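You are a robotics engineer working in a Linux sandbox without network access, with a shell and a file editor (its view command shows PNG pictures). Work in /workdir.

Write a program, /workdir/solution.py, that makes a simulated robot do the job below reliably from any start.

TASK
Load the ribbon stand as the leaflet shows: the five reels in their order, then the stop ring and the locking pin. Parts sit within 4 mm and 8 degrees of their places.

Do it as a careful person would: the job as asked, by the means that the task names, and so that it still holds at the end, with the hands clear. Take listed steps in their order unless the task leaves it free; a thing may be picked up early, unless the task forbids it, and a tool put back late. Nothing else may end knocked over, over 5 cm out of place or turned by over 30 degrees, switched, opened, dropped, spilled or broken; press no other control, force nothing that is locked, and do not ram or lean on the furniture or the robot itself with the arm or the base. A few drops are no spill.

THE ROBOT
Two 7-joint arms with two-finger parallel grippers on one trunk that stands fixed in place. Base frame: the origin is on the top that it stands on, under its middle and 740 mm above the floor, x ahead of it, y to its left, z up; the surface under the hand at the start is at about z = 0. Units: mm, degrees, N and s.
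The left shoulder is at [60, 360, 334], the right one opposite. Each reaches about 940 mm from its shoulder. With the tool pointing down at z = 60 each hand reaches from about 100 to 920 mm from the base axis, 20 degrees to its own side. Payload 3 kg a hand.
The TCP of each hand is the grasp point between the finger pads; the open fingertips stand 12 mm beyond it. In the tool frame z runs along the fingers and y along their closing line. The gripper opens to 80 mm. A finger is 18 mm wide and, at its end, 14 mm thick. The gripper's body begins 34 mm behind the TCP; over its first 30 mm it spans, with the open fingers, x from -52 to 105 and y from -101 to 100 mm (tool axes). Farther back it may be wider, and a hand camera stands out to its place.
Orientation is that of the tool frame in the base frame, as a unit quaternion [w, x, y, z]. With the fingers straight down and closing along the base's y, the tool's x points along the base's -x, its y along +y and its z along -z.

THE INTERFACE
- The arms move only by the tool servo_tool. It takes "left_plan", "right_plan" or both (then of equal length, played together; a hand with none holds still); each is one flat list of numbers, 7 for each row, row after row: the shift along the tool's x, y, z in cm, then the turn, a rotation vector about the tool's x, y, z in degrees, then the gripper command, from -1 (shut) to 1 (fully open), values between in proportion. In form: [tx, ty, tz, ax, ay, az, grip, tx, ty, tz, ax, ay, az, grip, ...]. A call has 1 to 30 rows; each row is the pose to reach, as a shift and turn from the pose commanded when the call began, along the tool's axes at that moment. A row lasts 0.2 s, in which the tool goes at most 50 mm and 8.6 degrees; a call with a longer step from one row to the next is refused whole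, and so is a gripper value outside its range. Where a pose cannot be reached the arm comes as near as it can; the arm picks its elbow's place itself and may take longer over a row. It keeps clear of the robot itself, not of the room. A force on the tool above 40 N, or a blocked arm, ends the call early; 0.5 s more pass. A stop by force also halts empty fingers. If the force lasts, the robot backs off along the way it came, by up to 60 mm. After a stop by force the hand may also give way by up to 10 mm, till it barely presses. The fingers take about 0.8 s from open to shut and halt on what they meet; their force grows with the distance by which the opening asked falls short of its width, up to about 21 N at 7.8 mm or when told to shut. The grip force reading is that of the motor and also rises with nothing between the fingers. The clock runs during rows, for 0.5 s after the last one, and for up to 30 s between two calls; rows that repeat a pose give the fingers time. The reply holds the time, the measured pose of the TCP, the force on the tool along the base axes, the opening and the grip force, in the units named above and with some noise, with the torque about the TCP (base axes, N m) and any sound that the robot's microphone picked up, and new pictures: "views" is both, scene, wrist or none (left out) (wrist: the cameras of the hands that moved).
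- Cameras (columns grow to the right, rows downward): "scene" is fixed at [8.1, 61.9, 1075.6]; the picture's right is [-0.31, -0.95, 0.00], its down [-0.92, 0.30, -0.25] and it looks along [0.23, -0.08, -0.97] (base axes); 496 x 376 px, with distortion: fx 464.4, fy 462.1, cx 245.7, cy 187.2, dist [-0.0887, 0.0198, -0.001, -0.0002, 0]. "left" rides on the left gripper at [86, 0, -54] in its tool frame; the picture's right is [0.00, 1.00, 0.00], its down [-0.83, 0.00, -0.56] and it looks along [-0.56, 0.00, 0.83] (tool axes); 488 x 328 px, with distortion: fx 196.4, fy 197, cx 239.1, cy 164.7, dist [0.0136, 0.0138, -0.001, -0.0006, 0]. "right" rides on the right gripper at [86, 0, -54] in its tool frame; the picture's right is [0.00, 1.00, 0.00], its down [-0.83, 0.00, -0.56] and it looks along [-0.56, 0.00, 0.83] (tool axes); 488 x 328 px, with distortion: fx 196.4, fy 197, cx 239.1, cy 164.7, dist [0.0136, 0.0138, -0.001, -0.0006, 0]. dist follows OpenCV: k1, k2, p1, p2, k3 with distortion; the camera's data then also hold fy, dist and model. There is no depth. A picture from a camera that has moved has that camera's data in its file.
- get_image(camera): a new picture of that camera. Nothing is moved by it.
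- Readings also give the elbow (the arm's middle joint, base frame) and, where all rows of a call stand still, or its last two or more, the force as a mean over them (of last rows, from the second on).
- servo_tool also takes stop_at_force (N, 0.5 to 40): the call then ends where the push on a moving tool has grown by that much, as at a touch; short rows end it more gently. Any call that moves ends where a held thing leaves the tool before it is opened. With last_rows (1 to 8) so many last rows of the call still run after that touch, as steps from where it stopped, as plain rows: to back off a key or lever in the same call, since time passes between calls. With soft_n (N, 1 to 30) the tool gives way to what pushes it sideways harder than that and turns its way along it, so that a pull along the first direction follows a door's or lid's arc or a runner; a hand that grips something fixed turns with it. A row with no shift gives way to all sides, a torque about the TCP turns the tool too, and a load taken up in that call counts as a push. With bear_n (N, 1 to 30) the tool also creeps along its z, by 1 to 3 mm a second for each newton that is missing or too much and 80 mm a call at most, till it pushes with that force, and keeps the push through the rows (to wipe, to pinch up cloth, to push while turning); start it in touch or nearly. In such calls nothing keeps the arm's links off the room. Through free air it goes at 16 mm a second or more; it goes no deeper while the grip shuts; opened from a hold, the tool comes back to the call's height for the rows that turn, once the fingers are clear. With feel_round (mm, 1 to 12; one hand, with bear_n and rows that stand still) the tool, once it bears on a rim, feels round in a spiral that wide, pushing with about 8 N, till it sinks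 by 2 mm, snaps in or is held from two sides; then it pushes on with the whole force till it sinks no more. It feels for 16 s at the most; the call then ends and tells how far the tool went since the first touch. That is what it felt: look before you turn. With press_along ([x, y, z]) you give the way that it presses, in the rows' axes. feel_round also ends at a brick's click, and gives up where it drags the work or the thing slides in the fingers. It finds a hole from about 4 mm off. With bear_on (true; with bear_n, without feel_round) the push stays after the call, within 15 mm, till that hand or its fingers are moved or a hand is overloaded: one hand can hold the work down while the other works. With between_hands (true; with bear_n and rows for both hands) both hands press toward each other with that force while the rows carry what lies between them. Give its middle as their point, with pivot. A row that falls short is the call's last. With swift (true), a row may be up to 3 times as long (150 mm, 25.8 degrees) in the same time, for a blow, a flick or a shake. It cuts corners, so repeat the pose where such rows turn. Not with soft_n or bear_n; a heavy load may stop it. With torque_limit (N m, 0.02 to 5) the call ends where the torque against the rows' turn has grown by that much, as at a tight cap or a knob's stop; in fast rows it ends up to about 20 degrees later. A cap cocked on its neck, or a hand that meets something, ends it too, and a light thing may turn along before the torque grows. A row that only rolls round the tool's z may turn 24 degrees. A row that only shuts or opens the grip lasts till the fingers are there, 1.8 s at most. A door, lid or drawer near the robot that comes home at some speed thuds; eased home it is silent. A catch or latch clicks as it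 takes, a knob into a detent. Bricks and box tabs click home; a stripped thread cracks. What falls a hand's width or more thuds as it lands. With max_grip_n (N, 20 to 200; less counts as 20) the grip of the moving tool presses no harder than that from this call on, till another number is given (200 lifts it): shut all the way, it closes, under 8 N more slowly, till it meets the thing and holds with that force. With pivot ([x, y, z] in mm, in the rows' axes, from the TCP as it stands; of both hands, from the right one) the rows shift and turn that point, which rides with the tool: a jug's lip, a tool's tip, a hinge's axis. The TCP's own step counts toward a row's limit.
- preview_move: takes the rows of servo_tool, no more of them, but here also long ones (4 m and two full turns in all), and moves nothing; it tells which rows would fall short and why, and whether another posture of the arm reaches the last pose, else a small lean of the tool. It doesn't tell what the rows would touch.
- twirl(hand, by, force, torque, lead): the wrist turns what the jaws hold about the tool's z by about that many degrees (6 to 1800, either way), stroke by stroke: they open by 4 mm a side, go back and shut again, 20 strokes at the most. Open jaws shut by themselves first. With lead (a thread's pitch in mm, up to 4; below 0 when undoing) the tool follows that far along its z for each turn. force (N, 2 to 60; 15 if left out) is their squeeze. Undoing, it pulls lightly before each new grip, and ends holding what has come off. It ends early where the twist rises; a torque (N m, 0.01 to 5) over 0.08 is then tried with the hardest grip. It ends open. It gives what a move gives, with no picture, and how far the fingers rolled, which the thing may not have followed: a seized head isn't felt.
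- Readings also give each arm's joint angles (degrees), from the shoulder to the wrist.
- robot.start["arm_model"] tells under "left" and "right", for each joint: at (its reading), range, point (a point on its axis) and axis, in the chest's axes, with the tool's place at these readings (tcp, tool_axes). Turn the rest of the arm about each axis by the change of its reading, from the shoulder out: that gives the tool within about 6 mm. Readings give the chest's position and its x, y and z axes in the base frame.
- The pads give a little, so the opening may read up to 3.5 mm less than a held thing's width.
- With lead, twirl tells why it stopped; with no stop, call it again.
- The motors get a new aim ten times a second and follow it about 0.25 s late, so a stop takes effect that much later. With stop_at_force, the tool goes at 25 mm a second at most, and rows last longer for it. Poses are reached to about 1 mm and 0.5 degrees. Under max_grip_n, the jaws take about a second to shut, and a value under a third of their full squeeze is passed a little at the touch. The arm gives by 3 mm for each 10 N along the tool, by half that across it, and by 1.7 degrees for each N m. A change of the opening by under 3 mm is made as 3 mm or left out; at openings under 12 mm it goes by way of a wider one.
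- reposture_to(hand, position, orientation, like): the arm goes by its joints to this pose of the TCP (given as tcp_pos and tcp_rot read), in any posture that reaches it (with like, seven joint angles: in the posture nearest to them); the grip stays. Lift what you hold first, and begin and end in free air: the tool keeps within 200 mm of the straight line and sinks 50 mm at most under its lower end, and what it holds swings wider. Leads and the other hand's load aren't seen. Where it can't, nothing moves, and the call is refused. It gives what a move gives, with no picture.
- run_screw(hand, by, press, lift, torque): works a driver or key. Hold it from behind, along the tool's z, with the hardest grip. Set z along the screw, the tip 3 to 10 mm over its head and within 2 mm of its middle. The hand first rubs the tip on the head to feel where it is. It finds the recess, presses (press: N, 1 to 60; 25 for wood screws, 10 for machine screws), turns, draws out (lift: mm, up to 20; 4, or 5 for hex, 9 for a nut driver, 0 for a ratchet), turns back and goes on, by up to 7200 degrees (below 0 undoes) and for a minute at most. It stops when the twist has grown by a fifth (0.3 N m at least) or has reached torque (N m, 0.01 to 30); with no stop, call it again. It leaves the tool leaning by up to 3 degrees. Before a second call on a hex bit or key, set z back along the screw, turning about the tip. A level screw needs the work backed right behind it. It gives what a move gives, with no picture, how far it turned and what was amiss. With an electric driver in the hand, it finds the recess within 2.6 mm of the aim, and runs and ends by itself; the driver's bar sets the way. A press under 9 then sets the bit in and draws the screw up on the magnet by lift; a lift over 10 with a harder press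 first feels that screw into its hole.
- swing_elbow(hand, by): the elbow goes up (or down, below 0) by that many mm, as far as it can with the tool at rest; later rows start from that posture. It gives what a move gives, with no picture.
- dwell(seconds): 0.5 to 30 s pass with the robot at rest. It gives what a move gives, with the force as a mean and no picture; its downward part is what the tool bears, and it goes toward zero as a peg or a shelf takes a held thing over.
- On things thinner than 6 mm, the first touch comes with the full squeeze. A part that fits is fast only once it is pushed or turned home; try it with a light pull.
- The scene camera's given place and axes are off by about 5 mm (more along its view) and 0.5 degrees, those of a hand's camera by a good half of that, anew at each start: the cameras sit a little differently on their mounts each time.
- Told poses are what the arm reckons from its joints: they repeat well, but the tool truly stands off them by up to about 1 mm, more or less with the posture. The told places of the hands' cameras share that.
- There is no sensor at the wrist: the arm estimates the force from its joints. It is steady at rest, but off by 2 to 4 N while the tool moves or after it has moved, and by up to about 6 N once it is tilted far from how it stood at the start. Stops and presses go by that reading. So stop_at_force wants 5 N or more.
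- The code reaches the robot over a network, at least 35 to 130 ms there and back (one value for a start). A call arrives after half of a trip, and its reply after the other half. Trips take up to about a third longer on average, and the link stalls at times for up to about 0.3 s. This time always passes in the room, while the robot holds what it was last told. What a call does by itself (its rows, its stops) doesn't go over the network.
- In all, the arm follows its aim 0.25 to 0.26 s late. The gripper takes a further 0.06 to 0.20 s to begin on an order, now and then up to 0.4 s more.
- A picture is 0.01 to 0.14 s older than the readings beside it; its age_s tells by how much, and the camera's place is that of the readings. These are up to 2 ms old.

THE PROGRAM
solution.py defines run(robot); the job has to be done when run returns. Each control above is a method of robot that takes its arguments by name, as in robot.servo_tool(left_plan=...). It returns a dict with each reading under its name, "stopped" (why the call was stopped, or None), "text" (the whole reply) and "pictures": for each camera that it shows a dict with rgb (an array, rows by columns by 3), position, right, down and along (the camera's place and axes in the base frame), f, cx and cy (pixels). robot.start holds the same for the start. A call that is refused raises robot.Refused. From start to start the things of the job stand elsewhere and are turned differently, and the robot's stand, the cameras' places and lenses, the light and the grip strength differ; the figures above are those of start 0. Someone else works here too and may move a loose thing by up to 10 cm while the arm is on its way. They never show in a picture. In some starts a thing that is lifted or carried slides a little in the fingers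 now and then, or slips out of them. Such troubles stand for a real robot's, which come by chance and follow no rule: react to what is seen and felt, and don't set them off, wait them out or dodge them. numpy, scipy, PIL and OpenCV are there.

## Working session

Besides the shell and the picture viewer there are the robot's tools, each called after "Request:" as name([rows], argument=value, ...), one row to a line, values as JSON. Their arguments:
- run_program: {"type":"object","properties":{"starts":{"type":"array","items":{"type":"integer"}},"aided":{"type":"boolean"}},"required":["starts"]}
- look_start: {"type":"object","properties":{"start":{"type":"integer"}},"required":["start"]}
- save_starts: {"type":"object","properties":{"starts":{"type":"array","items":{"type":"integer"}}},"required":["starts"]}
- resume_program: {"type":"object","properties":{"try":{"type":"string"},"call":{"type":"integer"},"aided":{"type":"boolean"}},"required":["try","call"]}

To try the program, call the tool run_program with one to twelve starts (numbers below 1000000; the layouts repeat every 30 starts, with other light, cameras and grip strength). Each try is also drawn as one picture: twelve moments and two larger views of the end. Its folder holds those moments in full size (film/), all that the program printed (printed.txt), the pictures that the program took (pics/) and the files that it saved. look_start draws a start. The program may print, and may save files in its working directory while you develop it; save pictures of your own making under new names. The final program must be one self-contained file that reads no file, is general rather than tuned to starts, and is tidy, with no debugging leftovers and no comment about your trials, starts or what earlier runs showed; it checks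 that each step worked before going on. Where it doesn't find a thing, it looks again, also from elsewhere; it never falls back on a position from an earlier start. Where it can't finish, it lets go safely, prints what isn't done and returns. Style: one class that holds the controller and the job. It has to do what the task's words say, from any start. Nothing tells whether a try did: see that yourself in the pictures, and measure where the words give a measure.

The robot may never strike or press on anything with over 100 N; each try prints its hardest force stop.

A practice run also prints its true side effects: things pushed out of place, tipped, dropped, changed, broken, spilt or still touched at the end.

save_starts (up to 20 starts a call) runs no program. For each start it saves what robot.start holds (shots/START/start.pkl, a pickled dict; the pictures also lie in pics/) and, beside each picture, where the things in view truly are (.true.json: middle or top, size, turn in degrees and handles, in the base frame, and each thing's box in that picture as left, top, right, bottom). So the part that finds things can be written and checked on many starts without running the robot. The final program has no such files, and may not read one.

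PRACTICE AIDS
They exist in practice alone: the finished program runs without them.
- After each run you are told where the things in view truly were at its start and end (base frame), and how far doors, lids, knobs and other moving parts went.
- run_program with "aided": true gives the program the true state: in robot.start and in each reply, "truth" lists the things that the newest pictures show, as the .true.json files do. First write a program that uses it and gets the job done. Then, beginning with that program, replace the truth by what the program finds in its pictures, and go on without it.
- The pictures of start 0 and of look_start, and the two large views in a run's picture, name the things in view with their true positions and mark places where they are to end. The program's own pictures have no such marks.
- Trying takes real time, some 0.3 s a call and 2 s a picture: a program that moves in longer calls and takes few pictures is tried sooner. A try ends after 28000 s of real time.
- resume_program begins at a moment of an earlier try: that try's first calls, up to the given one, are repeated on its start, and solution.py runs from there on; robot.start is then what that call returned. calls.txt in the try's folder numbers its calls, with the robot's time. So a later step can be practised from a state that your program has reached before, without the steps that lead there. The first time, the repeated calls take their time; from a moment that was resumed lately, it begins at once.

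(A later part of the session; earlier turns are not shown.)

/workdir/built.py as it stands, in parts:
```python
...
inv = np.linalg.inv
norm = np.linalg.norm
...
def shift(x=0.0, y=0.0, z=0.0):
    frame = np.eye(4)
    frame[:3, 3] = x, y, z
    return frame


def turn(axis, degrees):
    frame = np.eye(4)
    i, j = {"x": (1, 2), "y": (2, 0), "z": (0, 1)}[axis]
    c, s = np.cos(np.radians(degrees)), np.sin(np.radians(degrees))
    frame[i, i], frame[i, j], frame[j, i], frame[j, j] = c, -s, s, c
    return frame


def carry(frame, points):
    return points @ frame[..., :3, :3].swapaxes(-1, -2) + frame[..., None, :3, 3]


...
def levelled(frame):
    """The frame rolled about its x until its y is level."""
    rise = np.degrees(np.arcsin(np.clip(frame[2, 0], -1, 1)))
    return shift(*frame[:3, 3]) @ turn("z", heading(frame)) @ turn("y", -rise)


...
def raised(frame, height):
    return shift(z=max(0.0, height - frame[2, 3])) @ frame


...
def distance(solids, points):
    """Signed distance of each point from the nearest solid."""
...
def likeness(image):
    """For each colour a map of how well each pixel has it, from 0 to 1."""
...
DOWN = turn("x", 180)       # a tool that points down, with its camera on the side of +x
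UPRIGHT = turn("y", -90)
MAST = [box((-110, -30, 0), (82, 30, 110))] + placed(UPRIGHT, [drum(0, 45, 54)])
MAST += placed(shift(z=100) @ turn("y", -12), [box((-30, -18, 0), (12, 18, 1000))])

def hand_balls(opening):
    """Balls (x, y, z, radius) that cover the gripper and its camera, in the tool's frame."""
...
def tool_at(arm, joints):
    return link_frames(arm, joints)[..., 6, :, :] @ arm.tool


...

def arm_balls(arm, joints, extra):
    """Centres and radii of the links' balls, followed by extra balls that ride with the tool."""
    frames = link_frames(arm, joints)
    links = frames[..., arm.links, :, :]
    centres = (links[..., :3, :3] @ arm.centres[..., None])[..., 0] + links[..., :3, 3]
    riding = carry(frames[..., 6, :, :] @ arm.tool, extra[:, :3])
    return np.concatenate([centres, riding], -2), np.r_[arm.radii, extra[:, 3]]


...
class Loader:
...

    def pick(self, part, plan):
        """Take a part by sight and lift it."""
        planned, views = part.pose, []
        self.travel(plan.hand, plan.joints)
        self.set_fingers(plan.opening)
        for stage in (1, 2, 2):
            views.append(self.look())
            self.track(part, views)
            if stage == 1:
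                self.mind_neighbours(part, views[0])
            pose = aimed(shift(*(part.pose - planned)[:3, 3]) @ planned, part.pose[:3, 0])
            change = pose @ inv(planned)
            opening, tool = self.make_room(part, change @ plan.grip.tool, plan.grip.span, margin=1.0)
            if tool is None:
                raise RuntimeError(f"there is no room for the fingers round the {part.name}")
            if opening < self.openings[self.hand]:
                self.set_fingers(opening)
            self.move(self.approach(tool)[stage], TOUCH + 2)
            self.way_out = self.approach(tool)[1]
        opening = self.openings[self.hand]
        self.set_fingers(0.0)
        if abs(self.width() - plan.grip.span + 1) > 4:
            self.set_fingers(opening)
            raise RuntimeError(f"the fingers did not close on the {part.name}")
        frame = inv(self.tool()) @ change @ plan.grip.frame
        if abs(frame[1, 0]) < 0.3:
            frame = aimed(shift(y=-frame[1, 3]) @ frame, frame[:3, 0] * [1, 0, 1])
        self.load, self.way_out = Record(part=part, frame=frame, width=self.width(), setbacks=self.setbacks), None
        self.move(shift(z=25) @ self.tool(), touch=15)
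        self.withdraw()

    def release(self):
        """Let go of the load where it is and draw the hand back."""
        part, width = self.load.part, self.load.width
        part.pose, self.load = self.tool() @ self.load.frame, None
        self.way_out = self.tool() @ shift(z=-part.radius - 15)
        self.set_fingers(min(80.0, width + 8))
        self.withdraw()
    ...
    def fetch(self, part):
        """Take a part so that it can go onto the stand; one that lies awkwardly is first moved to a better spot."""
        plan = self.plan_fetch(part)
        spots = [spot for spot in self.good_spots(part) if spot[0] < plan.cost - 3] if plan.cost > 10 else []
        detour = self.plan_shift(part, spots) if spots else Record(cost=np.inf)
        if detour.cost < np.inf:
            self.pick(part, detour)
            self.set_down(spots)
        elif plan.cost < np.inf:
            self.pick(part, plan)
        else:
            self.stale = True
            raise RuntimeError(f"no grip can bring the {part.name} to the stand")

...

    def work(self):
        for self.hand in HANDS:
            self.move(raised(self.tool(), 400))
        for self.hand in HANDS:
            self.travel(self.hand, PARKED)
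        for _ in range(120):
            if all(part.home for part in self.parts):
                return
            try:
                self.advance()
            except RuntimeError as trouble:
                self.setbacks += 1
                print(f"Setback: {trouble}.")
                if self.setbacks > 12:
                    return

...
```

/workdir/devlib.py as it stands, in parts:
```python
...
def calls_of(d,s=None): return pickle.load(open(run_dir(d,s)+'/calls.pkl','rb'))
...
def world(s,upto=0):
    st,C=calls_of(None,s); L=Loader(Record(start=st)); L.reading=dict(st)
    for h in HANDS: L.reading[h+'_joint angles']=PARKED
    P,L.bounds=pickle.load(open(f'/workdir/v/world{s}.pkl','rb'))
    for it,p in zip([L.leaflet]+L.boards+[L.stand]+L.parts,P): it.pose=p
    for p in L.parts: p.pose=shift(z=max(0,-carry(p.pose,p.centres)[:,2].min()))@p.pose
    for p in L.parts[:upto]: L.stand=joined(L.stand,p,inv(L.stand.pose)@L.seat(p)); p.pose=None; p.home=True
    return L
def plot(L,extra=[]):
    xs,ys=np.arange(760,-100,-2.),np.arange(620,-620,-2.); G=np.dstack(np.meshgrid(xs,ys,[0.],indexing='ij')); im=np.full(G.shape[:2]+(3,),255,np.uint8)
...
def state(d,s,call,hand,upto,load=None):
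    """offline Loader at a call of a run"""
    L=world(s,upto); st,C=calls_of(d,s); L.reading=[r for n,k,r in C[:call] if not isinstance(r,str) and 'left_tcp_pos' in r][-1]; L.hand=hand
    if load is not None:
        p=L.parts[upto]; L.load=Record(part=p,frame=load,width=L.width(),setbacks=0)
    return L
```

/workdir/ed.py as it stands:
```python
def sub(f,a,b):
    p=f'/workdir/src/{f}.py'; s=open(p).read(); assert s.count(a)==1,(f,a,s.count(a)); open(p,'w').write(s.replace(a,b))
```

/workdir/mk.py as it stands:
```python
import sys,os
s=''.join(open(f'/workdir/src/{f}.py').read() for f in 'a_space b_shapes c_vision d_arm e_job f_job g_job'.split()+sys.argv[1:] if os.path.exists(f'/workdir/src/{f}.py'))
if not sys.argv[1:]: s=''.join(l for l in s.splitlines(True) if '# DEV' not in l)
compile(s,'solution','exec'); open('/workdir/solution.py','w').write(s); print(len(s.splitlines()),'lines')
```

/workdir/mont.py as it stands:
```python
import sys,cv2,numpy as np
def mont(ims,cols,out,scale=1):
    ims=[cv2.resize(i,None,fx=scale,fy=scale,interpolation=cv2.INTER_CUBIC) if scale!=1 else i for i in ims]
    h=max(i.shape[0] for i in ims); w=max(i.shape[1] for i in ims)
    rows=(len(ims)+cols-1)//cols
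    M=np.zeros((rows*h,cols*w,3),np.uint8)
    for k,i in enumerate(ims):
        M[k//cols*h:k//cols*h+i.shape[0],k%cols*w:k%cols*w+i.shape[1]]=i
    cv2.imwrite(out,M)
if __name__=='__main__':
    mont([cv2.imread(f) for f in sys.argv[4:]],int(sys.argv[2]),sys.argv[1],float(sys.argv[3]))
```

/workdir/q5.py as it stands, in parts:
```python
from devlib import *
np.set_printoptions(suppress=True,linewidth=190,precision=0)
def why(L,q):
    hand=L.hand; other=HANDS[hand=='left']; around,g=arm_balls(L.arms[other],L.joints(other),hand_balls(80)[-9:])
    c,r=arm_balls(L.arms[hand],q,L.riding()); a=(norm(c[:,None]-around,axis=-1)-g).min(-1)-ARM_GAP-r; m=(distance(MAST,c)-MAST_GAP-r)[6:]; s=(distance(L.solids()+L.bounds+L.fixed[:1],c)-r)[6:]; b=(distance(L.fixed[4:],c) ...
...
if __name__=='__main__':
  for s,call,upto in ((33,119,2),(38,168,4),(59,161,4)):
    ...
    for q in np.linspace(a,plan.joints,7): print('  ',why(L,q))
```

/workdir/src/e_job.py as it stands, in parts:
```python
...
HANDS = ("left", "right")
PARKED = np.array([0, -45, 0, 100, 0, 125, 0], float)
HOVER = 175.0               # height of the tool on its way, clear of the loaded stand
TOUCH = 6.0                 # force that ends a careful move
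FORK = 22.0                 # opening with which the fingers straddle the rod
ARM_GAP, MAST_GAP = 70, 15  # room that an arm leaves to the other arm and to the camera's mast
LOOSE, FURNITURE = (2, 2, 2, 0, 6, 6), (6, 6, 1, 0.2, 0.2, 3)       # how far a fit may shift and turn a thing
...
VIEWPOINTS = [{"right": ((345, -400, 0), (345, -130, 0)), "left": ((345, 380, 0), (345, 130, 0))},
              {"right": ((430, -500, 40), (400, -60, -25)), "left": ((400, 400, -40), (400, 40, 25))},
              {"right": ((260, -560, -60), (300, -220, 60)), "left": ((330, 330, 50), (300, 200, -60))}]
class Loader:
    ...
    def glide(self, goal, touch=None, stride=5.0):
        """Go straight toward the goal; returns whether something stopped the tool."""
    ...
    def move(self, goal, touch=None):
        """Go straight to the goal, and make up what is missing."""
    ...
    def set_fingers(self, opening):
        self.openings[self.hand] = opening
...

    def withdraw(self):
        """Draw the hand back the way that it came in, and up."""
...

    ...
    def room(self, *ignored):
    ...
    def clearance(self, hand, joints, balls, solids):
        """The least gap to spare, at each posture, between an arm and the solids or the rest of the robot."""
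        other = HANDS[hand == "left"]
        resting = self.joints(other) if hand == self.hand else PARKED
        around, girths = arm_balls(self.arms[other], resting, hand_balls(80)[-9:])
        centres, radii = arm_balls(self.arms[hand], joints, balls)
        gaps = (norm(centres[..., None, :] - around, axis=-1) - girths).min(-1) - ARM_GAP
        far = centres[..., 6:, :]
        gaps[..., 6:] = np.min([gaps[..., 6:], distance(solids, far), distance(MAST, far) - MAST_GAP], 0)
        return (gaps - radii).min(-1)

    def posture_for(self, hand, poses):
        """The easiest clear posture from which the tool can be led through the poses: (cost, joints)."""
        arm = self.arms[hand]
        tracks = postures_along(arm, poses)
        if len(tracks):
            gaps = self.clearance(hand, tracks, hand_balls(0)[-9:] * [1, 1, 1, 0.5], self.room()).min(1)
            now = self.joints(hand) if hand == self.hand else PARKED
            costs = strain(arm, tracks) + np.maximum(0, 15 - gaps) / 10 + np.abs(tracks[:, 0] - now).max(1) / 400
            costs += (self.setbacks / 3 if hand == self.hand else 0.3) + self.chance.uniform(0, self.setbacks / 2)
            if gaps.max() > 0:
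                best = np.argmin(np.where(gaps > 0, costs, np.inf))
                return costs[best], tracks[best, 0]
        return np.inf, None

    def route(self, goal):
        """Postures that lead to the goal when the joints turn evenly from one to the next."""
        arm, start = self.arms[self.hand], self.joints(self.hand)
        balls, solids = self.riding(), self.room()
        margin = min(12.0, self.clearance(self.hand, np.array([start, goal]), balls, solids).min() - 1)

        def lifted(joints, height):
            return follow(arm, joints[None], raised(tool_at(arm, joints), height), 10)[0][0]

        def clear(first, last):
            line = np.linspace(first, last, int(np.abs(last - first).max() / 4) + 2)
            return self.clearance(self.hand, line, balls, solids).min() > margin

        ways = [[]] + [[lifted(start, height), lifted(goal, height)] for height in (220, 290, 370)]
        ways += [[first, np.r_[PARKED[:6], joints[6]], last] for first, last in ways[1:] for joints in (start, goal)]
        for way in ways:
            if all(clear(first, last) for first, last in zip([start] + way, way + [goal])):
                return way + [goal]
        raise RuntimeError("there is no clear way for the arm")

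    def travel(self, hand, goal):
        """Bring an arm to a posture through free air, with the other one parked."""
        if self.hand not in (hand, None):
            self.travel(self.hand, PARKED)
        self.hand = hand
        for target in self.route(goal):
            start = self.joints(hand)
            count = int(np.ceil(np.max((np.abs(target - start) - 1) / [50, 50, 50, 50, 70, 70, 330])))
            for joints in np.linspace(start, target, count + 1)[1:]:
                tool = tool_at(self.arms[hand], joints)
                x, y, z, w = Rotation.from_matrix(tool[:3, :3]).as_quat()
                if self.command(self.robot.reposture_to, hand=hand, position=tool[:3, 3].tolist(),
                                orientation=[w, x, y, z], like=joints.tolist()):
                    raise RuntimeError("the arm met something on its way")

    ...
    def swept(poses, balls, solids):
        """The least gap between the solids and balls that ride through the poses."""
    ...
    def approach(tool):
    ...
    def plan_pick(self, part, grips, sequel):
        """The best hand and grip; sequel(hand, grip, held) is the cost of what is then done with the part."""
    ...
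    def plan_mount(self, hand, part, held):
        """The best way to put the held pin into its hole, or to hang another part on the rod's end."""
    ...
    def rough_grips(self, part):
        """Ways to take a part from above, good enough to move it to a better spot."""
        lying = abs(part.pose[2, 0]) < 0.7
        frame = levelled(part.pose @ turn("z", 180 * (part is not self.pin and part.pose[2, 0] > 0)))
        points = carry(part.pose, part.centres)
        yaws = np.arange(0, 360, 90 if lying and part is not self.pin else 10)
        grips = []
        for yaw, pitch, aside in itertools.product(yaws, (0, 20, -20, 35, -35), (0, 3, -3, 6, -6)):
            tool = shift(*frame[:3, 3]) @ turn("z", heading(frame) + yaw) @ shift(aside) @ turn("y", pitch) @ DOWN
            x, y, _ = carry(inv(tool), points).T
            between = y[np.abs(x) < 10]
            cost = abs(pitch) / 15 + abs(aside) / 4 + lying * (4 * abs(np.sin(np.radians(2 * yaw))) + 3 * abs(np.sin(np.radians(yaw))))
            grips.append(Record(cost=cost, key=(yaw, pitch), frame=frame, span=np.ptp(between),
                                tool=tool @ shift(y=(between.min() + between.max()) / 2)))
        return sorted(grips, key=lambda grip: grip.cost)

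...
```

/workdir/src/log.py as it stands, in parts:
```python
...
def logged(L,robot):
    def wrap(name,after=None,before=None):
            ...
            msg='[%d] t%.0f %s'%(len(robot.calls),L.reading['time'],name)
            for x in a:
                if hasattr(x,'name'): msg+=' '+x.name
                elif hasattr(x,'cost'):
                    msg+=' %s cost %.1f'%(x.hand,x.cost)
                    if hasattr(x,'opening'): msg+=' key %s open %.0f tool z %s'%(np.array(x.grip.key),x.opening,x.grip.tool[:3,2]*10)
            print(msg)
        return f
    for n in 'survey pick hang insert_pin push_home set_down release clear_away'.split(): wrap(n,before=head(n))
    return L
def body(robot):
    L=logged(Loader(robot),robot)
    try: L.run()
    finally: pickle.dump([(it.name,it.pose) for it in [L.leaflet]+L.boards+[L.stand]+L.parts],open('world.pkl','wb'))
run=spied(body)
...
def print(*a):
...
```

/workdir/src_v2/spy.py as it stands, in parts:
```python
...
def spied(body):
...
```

```bash
cd /workdir && export OMP_NUM_THREADS=1 OPENBLAS_NUM_THREADS=1 && cat > q6.py <<'E'
from devlib import *
np.set_printoptions(suppress=True,linewidth=190,precision=1)
d,s,a,b=map(int,sys.argv[1:5]); st,C=calls_of(d,s); name=sys.argv[5] if len(sys.argv)>5 else 'locking pin'
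for i,(n,k,r) in enumerate(C[a-1:b],a):
    if isinstance(r,str): print(i,n,r); continue
    t=[x for x in r.get('truth') or [] if x['name']==name]; t=' %s yaw %s tilt %s'%(t[0]['centre'],t[0]['yaw'],t[0]['tilt']) if t else ''
    if n=='get_image': print(i,'image',t); continue
    h='left' if 'left_plan' in k or k.get('hand')=='left' else 'right'
    print(i,n[:5],h,np.array(r[h+'_tcp_pos']),'w',r[h+'_gripper_width'],'f',r[h+'_finger_force'],np.array(r[h+'_ft_force']),(r['stopped'] or '')[:60],t)
E
python3 q6.py 20 51 243 253; python3 q6.py 20 51 263 268; python3 q6.py 20 51 281 289;  python3 q6.py 20 38 273 281; grep "pick locking" runs/020_start{44,37}/log.txt
```

```text
243 servo left [495.8 253.1  68.7] w 49.8 f 0.1 [ 0.5  1.4 -0.3]   [489.0, 250.0, 10.0] yaw 180.0 tilt 90
244 servo left [494.9 252.8  15.1] w 49.8 f 0.0 [0.9 1.7 1.8]   [489.0, 250.0, 10.0] yaw 180.0 tilt 90
245 image  [489.0, 250.0, 10.0] yaw 180.0 tilt 90
246 servo left [496.7 253.4  18.7] w 49.8 f 0.0 [0.  0.4 0.3]   [489.0, 250.0, 10.0] yaw 180.0 tilt 90
247 servo left [496.8 253.4  18.6] w 34.4 f 21.6 [0.  0.5 0.2]   [490.0, 246.0, 10.0] yaw 179.0 tilt 90
248 servo left [496.8 253.4  18.6] w 49.4 f 0.1 [0.1 0.4 0.2]   [490.0, 246.0, 10.0] yaw 179.0 tilt 90
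249 servo left [496.4 252.1  73.6] w 49.4 f 0.0 [ 0.9  1.3 -1.4]   [490.0, 246.0, 10.0] yaw 179.0 tilt 90
250 servo left [495.9 252.1 175.3] w 49.4 f 0.0 [ 1.4  0.2 -1.5]   [490.0, 246.0, 10.0] yaw 179.0 tilt 90
251 repos left [494.7 250.2 174.6] w 49.4 f 0.0 [0.7 1.3 0.1]   [490.0, 246.0, 10.0] yaw 179.0 tilt 90
252 servo left [494.7 250.2 174.6] w 62.4 f 0.0 [0.7 1.5 0.2]   [490.0, 246.0, 10.0] yaw 179.0 tilt 90
253 image  [490.0, 246.0, 10.0] yaw 179.0 tilt 90
263 image  [490.0, 246.0, 10.0] yaw 179.0 tilt 90
264 servo left [498.5 248.8  18.5] w 59.4 f 0.0 [ 0.4  0.3 -0.3]   [490.0, 246.0, 10.0] yaw 179.0 tilt 90
265 servo left [498.2 249.   18.4] w 34.6 f 22.1 [ 0.2  0.4 -0.7]   [491.0, 242.0, 10.0] yaw 180.0 tilt 90
266 servo left [498.2 249.   18.3] w 59.6 f 0.0 [ 0.4  0.5 -1. ]   [491.0, 242.0, 10.0] yaw 180.0 tilt 90
267 servo left [496.8 248.4  73.2] w 59.6 f 0.0 [ 1.5  0.4 -1.2]   [491.0, 242.0, 10.0] yaw 180.0 tilt 90
268 servo left [497.1 248.5 175.4] w 59.6 f 0.1 [ 0.6  0.3 -1. ]   [491.0, 242.0, 10.0] yaw 180.0 tilt 90
281 image  [491.0, 242.0, 10.0] yaw 180.0 tilt 90
282 servo left [497.8 244.6  17.5] w 59.6 f 0.1 [ 1.2  1.1 -0.8]   [491.0, 242.0, 10.0] yaw 180.0 tilt 90
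283 servo left [497.8 244.6  17.4] w 21.1 f 21.6 [ 0.7  0.8 -1.1]   [487.0, 229.0, 9.0] yaw 168.0 tilt 84
284 servo left [497.8 244.6  17.3] w 59.1 f 0.1 [ 0.8  0.7 -1.1]   [487.0, 231.0, 10.0] yaw 168.0 tilt 90
285 servo left [497.  248.5  71.3] w 59.1 f 0.1 [ 1.1  2.1 -1.1]   [487.0, 231.0, 10.0] yaw 168.0 tilt 90
286 servo left [497.6 249.2 175.2] w 59.1 f 0.2 [-0.1  1.1 -1.2]   [487.0, 231.0, 10.0] yaw 168.0 tilt 90
287 repos left [496.6 241.9 175.5] w 59.1 f 0.0 [-0.2  2.2 -0.5]   [487.0, 231.0, 10.0] yaw 168.0 tilt 90
288 servo left [496.  241.1 175.2] w 62.1 f 0.0 [ 0.1  2.6 -0.6]   [487.0, 231.0, 10.0] yaw 168.0 tilt 90
289 image  [487.0, 231.0, 10.0] yaw 168.0 tilt 90
273 image  [317.0, -27.0, 10.0] yaw 89.0 tilt 90
274 servo left [314.7 -31.9  16.5] w 59.9 f 0.0 [-0.3 -1.5 -0.8]   [317.0, -27.0, 10.0] yaw 89.0 tilt 90
275 servo left [315.1 -31.4  16.6] w 20.7 f 43.0 [ 0.5 -1.4 -1.6]   [329.0, -24.0, 9.0] yaw 121.0 tilt 79
276 servo left [315.1 -31.4  16.5] w 59.8 f 0.2 [ 0.5 -1.5 -1.6]   [327.0, -24.0, 10.0] yaw 111.0 tilt 90
277 servo left [320.7 -13.7  68.3] w 59.8 f 0.0 [ 0.4 -2.1 -2.3]   [327.0, -24.0, 10.0] yaw 111.0 tilt 90
278 servo left [320.2 -13.2 174.3] w 59.8 f 0.1 [ 0.1 -1.6 -1. ]   [327.0, -24.0, 10.0] yaw 111.0 tilt 90
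279 repos left [314.6 -19.1 175. ] w 59.8 f 0.1 [ 1.3 -0.3 -0.4]   [327.0, -24.0, 10.0] yaw 111.0 tilt 90
280 servo left [314.6 -19.2 175.1] w 59.8 f 0.1 [ 1.3 -0.3 -0.5]   [327.0, -24.0, 10.0] yaw 111.0 tilt 90
281 image  [327.0, -24.0, 10.0] yaw 111.0 tilt 90
runs/020_start44/log.txt:[241] t404 pick locking pin left cost 8.5 key [ 90 -35] open 62 tool z [-5.7 -0.1 -8.2]
runs/020_start44/log.txt:[259] t469 pick locking pin left cost 6.4 key [45  0] open 36 tool z [ 0.   7.1 -7.1]
runs/020_start37/log.txt:[271] t470 pick locking pin right cost 7.4 key [100   0] open 62 tool z [  0.  -0. -10.]
runs/020_start37/log.txt:[291] t543 pick locking pin right cost 6.9 key [45  0] open 36 tool z [-5.  5. -7.]
```

```bash
cd /workdir && cat c1.py; ls runs/020_start51/pics | tail -40 | tr '\n' ' '
```

```text
from devlib import *
np.set_printoptions(suppress=True,linewidth=190,precision=2)
d,s,a,b=map(int,sys.argv[1:5]); st,C=calls_of(d,s); last=st
for i,(n,k,r) in enumerate(C):
    if isinstance(r,str) or 'time' not in r or n=='get_image':
        if a<=i+1<=b: print(i+1,n)
        continue
    if a<=i+1<=b:
        if n=='servo_tool':
            h='left' if 'left_plan' in k else 'right'; P=np.array(k[h+'_plan']).reshape(-1,7); ask=P[-1,:6]*[10,10,10,1,1,1]; T=tool_of(last,h)
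            got=step_between(T,tool_of(r,h)); R=T[:3,:3]
            tr={t['name']:t for t in r.get('truth') or []}; t=tr.get(sys.argv[5]) if len(sys.argv)>5 else None
            print(i+1,len(P),'ask',R@ask[:3],ask[3:],'got',R@got[:3],got[3:],'F',np.array(r[h+'_ft_force']),'STOP' if r['stopped'] else '',(t['centre'],t['tilt'],t['yaw']) if t else '')
        else: print(i+1,n)
    last=r
282_left.json 282_left.png 285_left.json 285_left.png 294_left.json 294_left.png 298_left.json 298_left.png 302_left.json 302_left.png 304_left.json 304_left.png 306_left.json 306_left.png 315_left.json 315_left.png 318_left.json 318_left.png 322_left.json 322_left.png 324_left.json 324_left.png 326_left.json 326_left.png 335_left.json 335_left.png 339_left.json 339_left.png 342_left.json 342_left.png 348_left.json 348_left.png 351_left.json 351_left.png 353_left.json 353_left.png 358_left.json 358_left.png 361_left.json 361_left.png 
```

```bash
cd /workdir && cat src/x1.py src/x3.py | cut -c1-220; sed -n 215,232p runs/020_start51/calls.txt | cut -c1-150
```

```text
np.set_printoptions(suppress=True,linewidth=200,precision=1)
def run(robot):
    L=Loader.__new__(Loader); L.robot=robot; L.reading=robot.start; L.load=None; L.openings={'left':0.,'right':0.}
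    L.hand=min(HANDS,key=lambda h:L.reading[h+'_tcp_pos'][2])
    def tell(n):
        t=[t for t in L.reading['truth'] if t['name'] in('locking pin',)]
        print(n,L.tool()[:3,3],L.reading[L.hand+'_ft_force'],[(x['centre'],x['tilt']) for x in t],[l for l in L.reading['text'].splitlines() if 'sound' in l.lower() or 'click' in l or 'heard' in l],L.reading['stopped'])
    tell('start')
    for k in range(5):
        L.servo([np.r_[0,0,2.8,0,0,0]]*4); tell(k)
    L.servo([np.r_[0,0,-k*4,0,0,0] for k in range(1,12)]); tell('up')

def body(robot):
    L=Loader(robot)
    for h in HANDS:
        L.hand=h; L.move(raised(L.tool(),400))
    for h in HANDS:
        L.hand=h; L.travel(h,PARKED)
    for h,y in (('right',-400),('right',-130),('left',380),('left',130)):
        L.travel(h,L.posture_for(h,[shift(345,y,380)@turn('z',180)@turn('y',-28)@DOWN])[1]); L.look()
    for it in [L.stand,L.leaflet]+L.parts:
        if true_name(it) in robot.truth: it.pose=true_pose(robot.truth[true_name(it)])
        else: print('unseen',it.name)
    for t in robot.boards: b=parts_board(); b.pose=true_pose(t); L.boards.append(b)
    L.bounds=[box((L.leaflet.pose[0,3]+206,-2000,0),(2000,2000,2000)),box((-2000,540,0),(2000,2000,2000))]
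    for yaw,height,tilt in ((100,200,0),(260,200,0)):
        L.look_at(L.stand.pose[:3,3],['left'],np.add(yaw,(0,20,-20)),height,tilt)
    if L.pin.pose is not None and L.look_at(L.pin.pose[:3,3],['left'],(180,150,210,120,240),175,10):
        T=shift(z=-70)@L.tool()
        if L.swept([T],hand_balls(80),L.room())>15: L.move(T); L.look()
run=spied(body)
215 357.6 s servo_tool
216 357.7 s get_image
217 361.6 s servo_tool
218 363.2 s servo_tool
219 365.0 s servo_tool
220 365.8 s servo_tool
221 367.0 s servo_tool
222 367.9 s reposture_to
223 368.9 s servo_tool
224 368.9 s get_image
225 391.3 s reposture_to
226 393.7 s reposture_to
227 395.5 s reposture_to
228 397.4 s reposture_to
229 398.8 s servo_tool
230 398.9 s get_image
231 404.5 s servo_tool
232 404.6 s get_image
```

```bash
cd /workdir && export OMP_NUM_THREADS=1 OPENBLAS_NUM_THREADS=1 && python3 - <<'E'
from ed import sub
sub('d_arm','''def arm_balls(''','''def find_way(start, goal, clear, limits, chance):
    """Postures from start to goal with clear lines between them; a tree of such ways is grown from either end."""
    trees = [[start]], [[goal]]
    for attempt in range(1200):
        tree, other = trees[attempt % 2], trees[1 - attempt % 2]
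        if attempt:
            aim = chance.dirichlet([1, 1, 0.5]) @ [start, goal, PARKED] + chance.normal(0, 10 + attempt ** 0.5, 7)
            way = min(tree, key=lambda way: norm(aim - way[-1]))
            joints = np.clip(way[-1] + (aim - way[-1]) * min(1, 35 / norm(aim - way[-1])), limits[0] + 6, limits[1] - 6)
            if not clear(way[-1], joints):
                continue
            tree.append(way + [joints])
        rest = min(other, key=lambda rest: norm(rest[-1] - tree[-1][-1]))
        if clear(tree[-1][-1], rest[-1]):
            way = (tree[-1] + rest[::-1])[::-1 if attempt % 2 else 1]
            for k in range(len(way) - 2, 0, -1):
                if clear(way[k - 1], way[k + 1]):
                    del way[k]
            return way[1:]
    raise RuntimeError("there is no clear way for the arm")


def arm_balls(''')
sub('d_arm','''UPRIGHT = turn("y", -90)
''','''UPRIGHT = turn("y", -90)
PARKED = np.array([0, -45, 0, 100, 0, 125, 0], float)
''')
sub('e_job','''PARKED = np.array([0, -45, 0, 100, 0, 125, 0], float)
''','')
sub('e_job','''        """The least gap to spare, at each posture, between an arm and the solids or the rest of the robot."""''',
'''        """At each posture, the least gaps that an arm has to spare: to the other arm, and to the solids."""''')
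sub('e_job','''        gaps = (norm(centres[..., None, :] - around, axis=-1) - girths).min(-1) - ARM_GAP
        far = centres[..., 6:, :]
        gaps[..., 6:] = np.min([gaps[..., 6:], distance(solids, far), distance(MAST, far) - MAST_GAP], 0)
        return (gaps - radii).min(-1)
''','''        between = (norm(centres[..., None, :] - around, axis=-1) - girths).min(-1) - ARM_GAP - radii
        far = centres[..., 6:, :]
        gaps = np.minimum(distance(solids, far), distance(MAST, far) - MAST_GAP) - radii[6:]
        return np.stack([between.min(-1), gaps.min(-1)], -1)
''')
sub('e_job','self.room()).min(1)\n            now','self.room()).min((1, 2))\n            now')
s=open('src/e_job.py').read(); a=s.index('        margin = min(12.0, self.clearance'); b=s.index('    def travel(')
s=s[:a]+'''        ends = np.array([start, goal])
        spare = self.clearance(self.hand, ends, balls, solids) - 1
        lowest = min(HOVER, *tool_at(arm, ends)[:, 2, 3]) - 15

        def clear(first, last):
            line = np.linspace(first, last, int(np.abs(last - first).max() / 4) + 2)
            margins = np.minimum([0, 12], (spare + np.abs(line[:, None] - ends).max(2)[..., None] / 3).min(1))
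            return tool_at(arm, line)[:, 2, 3].min() > lowest and np.all(self.clearance(self.hand, line, balls, solids) > margins)

        return find_way(start, goal, clear, arm.limits, self.chance)

'''+s[b:]
open('src/e_job.py','w').write(s)
# drag
sub('e_job','''+ 3 * abs(np.sin(np.radians(yaw))))''','''+ 6 * abs(np.sin(np.radians(yaw))))''')
s=open('src/e_job.py').read()
s+='''
    def plan_drag(self, pin):
        """The best way to set both fingertips astride the head of a hemmed-in pin and roll it out."""
        frame, solids = levelled(pin.pose), self.room(pin)
        points = carry(pin.pose, pin.centres[pin.spots])
        pulls = [shift(*frame[:3, 1] * way) for way in (40, -40)]
        rooms = [distance(solids[1:], carry(pull, points)).min() for pull in pulls]
        if abs(frame[2, 0]) > 0.3 or max(rooms) < 2 * distance(solids[1:], points).min() + 12:
            return Record(cost=np.inf)
        pull, grips = pulls[np.argmax(rooms)], []
        for pitch, side in itertools.product((0, 15, -15, 30, -30), (0, 180)):
            tool = frame @ shift(z=12) @ turn("y", pitch) @ DOWN @ shift(8 * np.sign(pitch), 0, -12) @ turn("z", side)
            if self.swept([shift(z=-3) @ tool, pull @ shift(z=-3) @ tool, raised(pull @ tool, HOVER)], hand_balls(ASTRIDE), solids) > 1:
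                grips.append(Record(cost=4 + abs(pitch) / 15, key=(pitch, side), tool=tool, frame=frame, span=ASTRIDE - 16, pull=pull))
        return self.plan_pick(pin, grips, lambda hand, grip, held: self.posture_for(hand, [pull @ grip.tool])[0])
'''
open('src/e_job.py','w').write(s)
sub('e_job','''FORK = 22.0                 # opening with which the fingers straddle the rod
''','''FORK, ASTRIDE = 22.0, 13.0  # openings with which the fingers straddle the rod, and the top of the pin's head
''')
sub('g_job','''    def pick(self, part, plan):
        """Take a part by sight and lift it."""
''','''    def close_in(self, part, plan):
        """Bring the open hand by sight to its grip on a part; returns the part's frame in the tool."""
''')
sub('g_job','''            self.way_out = self.approach(tool)[1]
        opening = self.openings[self.hand]
        self.set_fingers(0.0)''','''            self.way_out = self.approach(tool)[1]
        return inv(self.tool()) @ change @ plan.grip.frame

    def drag(self, pin, plan):
        """Roll the pin along between the fingertips, from where they first touch it."""
        self.close_in(pin, plan)
        if not self.glide(shift(z=-12) @ self.tool(), TOUCH, stride=1):
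            raise RuntimeError("the fingertips did not meet the pin")
        start = self.tool()
        self.glide(plan.grip.pull @ shift(z=0.5) @ start, TOUCH + 4, stride=2)
        pin.pose = shift(*(self.tool() - start)[:2, 3]) @ pin.pose
        self.way_out = shift(z=30) @ self.tool()
        self.withdraw()

    def pick(self, part, plan):
        """Take a part and lift it."""
        frame = self.close_in(part, plan)
        opening = self.openings[self.hand]
        self.set_fingers(0.0)''')
sub('g_job','''        frame = inv(self.tool()) @ change @ plan.grip.frame
        if abs''','''        if abs''')
sub('g_job','''        if detour.cost < np.inf:
''','''        drag = self.plan_drag(part) if part is self.pin and plan.cost > 12 else Record(cost=np.inf)
        if drag.cost < detour.cost:
            self.drag(part, drag)
        elif detour.cost < np.inf:
''')
s=open('src/log.py').read()
s=s.replace("'survey pick hang","'drag survey pick hang")
s=s.replace('''    return L
def body''','''    def snap():
        import copy
        d={k:v for k,v in vars(L).items() if not callable(v) and k not in('robot','overview','viewpoints','reading')}
        d=copy.deepcopy(d); d['overview']=L.overview; d['reading']={k:v for k,v in L.reading.items() if k!='pictures'}; STATES[len(robot.calls)+BASE]=d
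    wrap('advance',before=snap)
    return L
STATES={}; BASE=0
def save_states():
    for d in STATES.values():
        for v in d['overview']: v.maps=None; v.image=v.image.astype(np.float16)
    pickle.dump(STATES,open('states.pkl','wb'))
def body''')
s=s.replace("    finally: pickle.dump([(it","    finally: save_states(); pickle.dump([(it")
open('src/log.py','w').write(s)
open('src/resume.py','w').write('''

def resumed(robot):
    global BASE
    import os
    path,call=open('/workdir/resume.txt').read().split(); BASE=int(call)
    L=Loader.__new__(Loader); vars(L).update(pickle.load(open(path+'/states.pkl','rb'))[BASE]); L.robot=robot; L.viewpoints=itertools.cycle(VIEWPOINTS[1:]+VIEWPOINTS[:1])
    for v in L.overview: v.image=v.image.astype(np.float32); v.maps=likeness(v.image)
    L.park_both=lambda: None
    L=logged(L,robot)
    try: L.run()
    finally: save_states()
run=spied(resumed)
''')
sub('g_job','''    def work(self):
        for self.hand in HANDS:
            self.move(raised(self.tool(), 400))
        for self.hand in HANDS:
            self.travel(self.hand, PARKED)
        for''','''    def park_both(self):
        for self.hand in HANDS:
            self.move(raised(self.tool(), 400))
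        for self.hand in HANDS:
            self.travel(self.hand, PARKED)

    def work(self):
        self.park_both()
        for''')
E
cat > q7.py <<'E'
from devlib import *
from q5 import why
np.set_printoptions(suppress=True,linewidth=190,precision=0)
for s,call,upto in ((33,119,2),(38,168,4),(59,161,4),(52,167,4)):
    L=state(20,s,call,'left',upto,inv(DOWN)); plan=L.plan_mount('left',L.load.part,L.load.frame); a=L.joints('left'); print(s,a,plan.joints)
    for k in range(4):
        t=time.process_time(); w=L.route(plan.joints); print('  %.1f'%(time.process_time()-t),*w[:-1])
np.set_printoptions(precision=1)
for s in range(30,60):
    L=world(s,6); d=L.plan_drag(L.pin)
    if d.cost<np.inf: print(s,d.hand,round(d.cost,1),d.grip.key,d.opening,d.grip.pull[:2,3])
E
python3 q7.py
```

```text
33 [ 67.  40.   4.  82.  -3.  58. -18.] [ 67.  13.   5. 127.  -2.  40. -81.]
  0.0
  0.0
  0.0
  0.0
38 [ 65.  57.  13.  55.   1.  72. -11.] [  74.   -1.   -3.  146.   -0.   35. -131.]
  0.1 [ 51.  38.  14.  71.  -0.  90. -17.]
  0.1 [ 65.   8.  -4. 115.   6.  57. -75.]
  0.1 [ 54.  32.   4.  70.   4.  76. -23.]
  0.1 [  63.   11.   -2.  130.   -0.   42. -106.]
59 [ 67.  45.   6.  74.   7.  66. -27.] [  75.  -10.    4.  157.    1.   33. -123.]
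  0.1 [ 52.  27.   9.  88.   5.  87. -30.]
  0.1 [ 65.   0.  -2. 123.   9.  57. -70.]
  0.0 [ 54.  19.  -1.  88.  10.  73. -36.]
  0.0 [ 62.   3.   2. 140.   2.  41. -99.]
52 [  50.   46.   30.   80.   -2.   65. -107.] [ 51.   6.   3. 138.  -0.  37.  44.]
  0.0
  0.0
  0.0
  0.0
30 right 5.2 (0, 180) 13.0 [13.9 37.5]
31 right 5.1 (0, 0) 13.0 [40.   1.5]
34 left 5.2 (0, 0) 13.0 [ 38.  -12.5]
35 right 7.8 (-30, 0) 13.0 [37.5 14. ]
37 right 7.0 (0, 0) 13.0 [11.5 38.3]
51 right 5.2 (0, 0) 13.0 [39.1 -8.6]
```

```bash
cd /workdir && python3 mk.py truth spy log
```

```text
1515 lines
```

Request:
run_program(starts=[33,51,52,30,34,36,49,57], aided=true)

```text
start 33: the program ran to its end; ended at 681 s after 241 calls; force stops 0; side effects: none; picture: runs/021_start33/film.png
truly, at the start (base frame, mm): ribbon stand middle [323.0, -116.0, 59.0], turned -155.0 degrees; red ribbon reel middle [388.0, -410.0, 39.0], turned 180.0 degrees; gold ribbon reel middle [275.0, 55.0, 39.0], turned 177.0 degrees; green ribbon reel middle [303.0, -320.0, 39.0], turned 180.0 degrees; pink ribbon reel middle [369.0, 140.0, 39.0], turned 177.0 degrees; blue ribbon reel middle [218.0, -410.0, 39.0], turned 180.0 degrees; stop ring middle [190.0, 60.0, 30.0], turned 177.0 degrees; locking pin middle [285.0, 278.0, 10.0], turned -61.0 degrees; stand leaflet middle [559.0, -96.0, 133.0], turned -91.0 degrees
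truly, at the end (base frame, mm): ribbon stand middle [323.0, -116.0, 59.0], turned -155.0 degrees; red ribbon reel middle [379.0, -90.0, 95.0], turned -65.0 degrees; gold ribbon reel middle [358.0, -99.0, 95.0], turned -65.0 degrees; green ribbon reel middle [338.0, -109.0, 95.0], turned -65.0 degrees; pink ribbon reel middle [179.0, -185.0, 10.0], turned 78.0 degrees; blue ribbon reel middle [218.0, -410.0, 39.0], turned 180.0 degrees; stop ring middle [190.0, 60.0, 30.0], turned 177.0 degrees; locking pin middle [285.0, 278.0, 10.0], turned -61.0 degrees
Setback: the pink reel slipped out of the fingers.
Setback: no grip can bring the pink reel to the stand.
Setback: the pink reel has moved.
Setback: no grip can bring the pink reel to the stand.
Setback: no grip can bring the pink reel to the stand.
Setback: no grip can bring the pink reel to the stand.
Setback: no grip can bring the pink reel to the stand.
Setback: no grip can bring the pink reel to the stand.
Setback: no grip can bring the pink reel to the stand.
Setback: no grip can bring the pink reel to the stand.
Setback: no grip can bring the pink reel to the stand.
Setback: no grip can bring the pink reel to the stand.
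Setback: no grip can bring the pink reel to the stand.
Not in place: pink reel, blue reel, stop ring, locking pin.
real 939 cpu 409 calls 241 pics 74

start 51: the program ran to its end; ended at 456 s after 268 calls; force stops 0; side effects: none; picture: runs/021_start51/film.png
truly, at the start (base frame, mm): ribbon stand middle [342.0, -34.0, 59.0], turned 42.0 degrees; red ribbon reel middle [429.0, -318.0, 39.0], turned -173.0 degrees; gold ribbon reel middle [339.0, 162.0, 39.0], turned -177.0 degrees; green ribbon reel middle [334.0, -239.0, 39.0], turned -173.0 degrees; pink ribbon reel middle [424.0, 257.0, 39.0], turned -177.0 degrees; blue ribbon reel middle [260.0, -339.0, 39.0], turned -173.0 degrees; stop ring middle [254.0, 157.0, 30.0], turned -177.0 degrees; locking pin middle [489.0, 250.0, 10.0], turned 180.0 degrees; stand leaflet middle [609.0, -30.0, 133.0], turned -89.0 degrees; parts board middle [341.0, 212.0, 8.0], turned -87.0 degrees; parts board middle [339.0, -284.0, 8.0], turned -83.0 degrees
truly, at the end (base frame, mm): ribbon stand middle [342.0, -34.0, 59.0], turned 42.0 degrees; red ribbon reel middle [296.0, -75.0, 95.0], turned 132.0 degrees; gold ribbon reel middle [313.0, -60.0, 95.0], turned -48.0 degrees; green ribbon reel middle [330.0, -45.0, 95.0], turned -48.0 degrees; pink ribbon reel middle [347.0, -29.0, 95.0], turned -48.0 degrees; blue ribbon reel middle [364.0, -14.0, 95.0], turned 132.0 degrees; stop ring middle [378.0, -1.0, 95.0], turned -48.0 degrees; locking pin middle [389.0, 9.0, 114.0], turned 87.0 degrees
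The stand is loaded.
real 487 cpu 48 calls 268 pics 56

start 52: the program ran to its end; ended at 603 s after 315 calls; force stops 0; side effects: none; picture: runs/021_start52/film.png
truly, at the start (base frame, mm): ribbon stand middle [249.0, -21.0, 59.0], turned -10.0 degrees; red ribbon reel middle [392.0, -330.0, 39.0], turned 179.0 degrees; gold ribbon reel middle [277.0, 169.0, 39.0], turned -174.0 degrees; green ribbon reel middle [308.0, -239.0, 39.0], turned 179.0 degrees; pink ribbon reel middle [357.0, 268.0, 39.0], turned -174.0 degrees; blue ribbon reel middle [222.0, -329.0, 39.0], turned 179.0 degrees; stop ring middle [192.0, 160.0, 30.0], turned -174.0 degrees; locking pin middle [284.0, 30.0, 16.0], turned -30.0 degrees; stand leaflet middle [565.0, -30.0, 133.0], turned -90.0 degrees; parts board middle [277.0, 219.0, 8.0], turned -84.0 degrees
truly, at the end (base frame, mm): ribbon stand middle [249.0, -20.0, 59.0], turned -9.0 degrees; red ribbon reel middle [188.0, -11.0, 95.0], turned 81.0 degrees; gold ribbon reel middle [211.0, -14.0, 95.0], turned -99.0 degrees; green ribbon reel middle [234.0, -18.0, 95.0], turned 80.0 degrees; pink ribbon reel middle [256.0, -21.0, 95.0], turned -99.0 degrees; blue ribbon reel middle [279.0, -25.0, 95.0], turned 81.0 degrees; stop ring middle [298.0, -28.0, 95.0], turned -99.0 degrees; locking pin middle [313.0, -30.0, 114.0], turned 147.0 degrees
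Setback: there is no room for the fingers round the locking pin.
Setback: no grip can bring the locking pin to the stand.
The stand is loaded.
real 672 cpu 107 calls 315 pics 65

start 30: the program ran to its end; ended at 449 s after 261 calls; force stops 0; side effects: none; picture: runs/021_start30/film.png
truly, at the start (base frame, mm): ribbon stand middle [373.0, -66.0, 59.0], turned 35.0 degrees; red ribbon reel middle [445.0, -362.0, 39.0], turned -180.0 degrees; gold ribbon reel middle [335.0, 110.0, 39.0], turned 180.0 degrees; green ribbon reel middle [359.0, -273.0, 39.0], turned -180.0 degrees; pink ribbon reel middle [425.0, 200.0, 39.0], turned 180.0 degrees; blue ribbon reel middle [275.0, -364.0, 39.0], turned -180.0 degrees; stop ring middle [250.0, 110.0, 30.0], turned 180.0 degrees; locking pin middle [447.0, 275.0, 10.0], turned -90.0 degrees; stand leaflet middle [615.0, -80.0, 133.0], turned -90.0 degrees; parts board middle [340.0, 160.0, 8.0], turned -90.0 degrees; parts board middle [359.0, -318.0, 8.0], turned -90.0 degrees
truly, at the end (base frame, mm): ribbon stand middle [373.0, -65.0, 59.0], turned 35.0 degrees; red ribbon reel middle [322.0, -101.0, 95.0], turned -55.0 degrees; gold ribbon reel middle [341.0, -88.0, 95.0], turned -55.0 degrees; green ribbon reel middle [360.0, -75.0, 95.0], turned 125.0 degrees; pink ribbon reel middle [379.0, -61.0, 95.0], turned 125.0 degrees; blue ribbon reel middle [398.0, -48.0, 95.0], turned 125.0 degrees; stop ring middle [413.0, -37.0, 95.0], turned -55.0 degrees; locking pin middle [425.0, -28.0, 114.0], turned 36.0 degrees
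Setback: the locking pin has moved.
The stand is loaded.
real 499 cpu 63 calls 261 pics 57

start 34: the program ran to its end; ended at 447 s after 267 calls; force stops 0; side effects: none; picture: runs/021_start34/film.png
truly, at the start (base frame, mm): ribbon stand middle [280.0, -95.0, 59.0], turned 156.0 degrees; red ribbon reel middle [427.0, -373.0, 39.0], turned 177.0 degrees; gold ribbon reel middle [323.0, 97.0, 39.0], turned -175.0 degrees; green ribbon reel middle [346.0, -279.0, 39.0], turned 177.0 degrees; pink ribbon reel middle [405.0, 194.0, 39.0], turned -175.0 degrees; blue ribbon reel middle [257.0, -365.0, 39.0], turned 177.0 degrees; stop ring middle [239.0, 90.0, 30.0], turned -175.0 degrees; locking pin middle [466.0, 238.0, 10.0], turned 171.0 degrees; stand leaflet middle [615.0, -80.0, 133.0], turned -90.0 degrees; parts board middle [324.0, 147.0, 8.0], turned -85.0 degrees; parts board middle [344.0, -324.0, 8.0], turned -93.0 degrees
truly, at the end (base frame, mm): ribbon stand middle [280.0, -92.0, 59.0], turned 154.0 degrees; red ribbon reel middle [336.0, -119.0, 95.0], turned 64.0 degrees; gold ribbon reel middle [315.0, -109.0, 95.0], turned -116.0 degrees; green ribbon reel middle [294.0, -99.0, 95.0], turned -116.0 degrees; pink ribbon reel middle [274.0, -89.0, 95.0], turned -116.0 degrees; blue ribbon reel middle [253.0, -79.0, 95.0], turned -116.0 degrees; stop ring middle [236.0, -71.0, 95.0], turned -116.0 degrees; locking pin middle [223.0, -62.0, 114.0], turned -146.0 degrees
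Setback: the pink reel did not go onto the rod.
The stand is loaded.
real 503 cpu 50 calls 267 pics 58

start 36: the program ran to its end; ended at 464 s after 273 calls; force stops 0; side effects: none; picture: runs/021_start36/film.png
truly, at the start (base frame, mm): ribbon stand middle [313.0, -93.0, 59.0], turned 167.0 degrees; red ribbon reel middle [434.0, -380.0, 39.0], turned -176.0 degrees; gold ribbon reel middle [297.0, 120.0, 39.0], turned -180.0 degrees; green ribbon reel middle [343.0, -296.0, 39.0], turned -176.0 degrees; pink ribbon reel middle [387.0, 210.0, 39.0], turned -180.0 degrees; blue ribbon reel middle [265.0, -392.0, 39.0], turned -176.0 degrees; stop ring middle [212.0, 119.0, 30.0], turned -180.0 degrees; locking pin middle [370.0, 38.0, 10.0], turned -94.0 degrees; stand leaflet middle [615.0, -94.0, 133.0], turned -90.0 degrees; parts board middle [302.0, 170.0, 8.0], turned -90.0 degrees; parts board middle [346.0, -341.0, 8.0], turned -86.0 degrees
truly, at the end (base frame, mm): ribbon stand middle [313.0, -93.0, 59.0], turned 167.0 degrees; red ribbon reel middle [374.0, -107.0, 95.0], turned 77.0 degrees; gold ribbon reel middle [351.0, -102.0, 95.0], turned -103.0 degrees; green ribbon reel middle [329.0, -97.0, 95.0], turned -103.0 degrees; pink ribbon reel middle [306.0, -92.0, 95.0], turned -102.0 degrees; blue ribbon reel middle [284.0, -86.0, 95.0], turned -103.0 degrees; stop ring middle [265.0, -82.0, 95.0], turned -103.0 degrees; locking pin middle [251.0, -77.0, 114.0], turned -134.0 degrees
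Setback: the stop ring did not go onto the rod.
The stand is loaded.
real 504 cpu 48 calls 273 pics 58

start 49: the program ran to its end; ended at 756 s after 356 calls; force stops 0; side effects: none; picture: runs/021_start49/film.png
truly, at the start (base frame, mm): ribbon stand middle [257.0, -136.0, 59.0], turned 152.0 degrees; red ribbon reel middle [435.0, -420.0, 39.0], turned 176.0 degrees; gold ribbon reel middle [331.0, 53.0, 39.0], turned -171.0 degrees; green ribbon reel middle [357.0, -324.0, 39.0], turned 176.0 degrees; pink ribbon reel middle [406.0, 156.0, 39.0], turned -171.0 degrees; blue ribbon reel middle [266.0, -407.0, 39.0], turned 176.0 degrees; stop ring middle [247.0, 40.0, 30.0], turned -171.0 degrees; locking pin middle [481.0, 103.0, 10.0], turned 170.0 degrees; stand leaflet middle [615.0, -130.0, 133.0], turned -90.0 degrees; parts board middle [329.0, 103.0, 8.0], turned -81.0 degrees; parts board middle [354.0, -369.0, 8.0], turned -94.0 degrees
truly, at the end (base frame, mm): ribbon stand middle [257.0, -136.0, 59.0], turned 151.0 degrees; red ribbon reel middle [311.0, -166.0, 95.0], turned -119.0 degrees; gold ribbon reel middle [291.0, -154.0, 95.0], turned -119.0 degrees; green ribbon reel middle [271.0, -144.0, 95.0], turned -119.0 degrees; pink ribbon reel middle [251.0, -133.0, 95.0], turned -119.0 degrees; blue ribbon reel middle [230.0, -122.0, 95.0], turned 62.0 degrees; stop ring middle [214.0, -112.0, 95.0], turned -119.0 degrees; locking pin middle [200.0, -107.0, 114.0], turned -165.0 degrees
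Setback: the locking pin has moved.
Setback: the fingers did not close on the locking pin.
Setback: there is no room for the fingers round the locking pin.
Setback: the fingers did not close on the locking pin.
Setback: there is no room for the fingers round the locking pin.
Setback: the locking pin has moved.
Setback: there is no room for the fingers round the locking pin.
Setback: the locking pin has moved.
The stand is loaded.
real 840 cpu 183 calls 356 pics 72

start 57: the program ran to its end; ended at 506 s after 305 calls; force stops 0; side effects: none; picture: runs/021_start57/film.png
truly, at the start (base frame, mm): ribbon stand middle [196.0, -127.0, 59.0], turned 139.0 degrees; red ribbon reel middle [385.0, -407.0, 39.0], turned 179.0 degrees; gold ribbon reel middle [255.0, 64.0, 39.0], turned 175.0 degrees; green ribbon reel middle [302.0, -315.0, 39.0], turned 179.0 degrees; pink ribbon reel middle [352.0, 146.0, 39.0], turned 175.0 degrees; blue ribbon reel middle [215.0, -403.0, 39.0], turned 179.0 degrees; stop ring middle [170.0, 71.0, 30.0], turned 175.0 degrees; locking pin middle [508.0, 271.0, 10.0], turned 130.0 degrees; stand leaflet middle [562.0, -171.0, 133.0], turned -91.0 degrees; parts board middle [264.0, 113.0, 8.0], turned -95.0 degrees
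truly, at the end (base frame, mm): ribbon stand middle [196.0, -127.0, 59.0], turned 139.0 degrees; red ribbon reel middle [243.0, -168.0, 95.0], turned -131.0 degrees; gold ribbon reel middle [226.0, -152.0, 95.0], turned -131.0 degrees; green ribbon reel middle [208.0, -138.0, 95.0], turned -37.0 degrees; pink ribbon reel middle [191.0, -122.0, 95.0], turned -131.0 degrees; blue ribbon reel middle [174.0, -107.0, 95.0], turned 49.0 degrees; stop ring middle [159.0, -95.0, 95.0], turned -131.0 degrees; locking pin middle [148.0, -85.0, 114.0], turned 125.0 degrees
Setback: the gold reel did not go onto the rod.
Setback: the gold reel did not go onto the rod.
Setback: the gold reel did not go onto the rod.
Setback: the blue reel did not go onto the rod.
Setback: the blue reel did not go onto the rod.
The stand is loaded.
real 542 cpu 41 calls 305 pics 66
```

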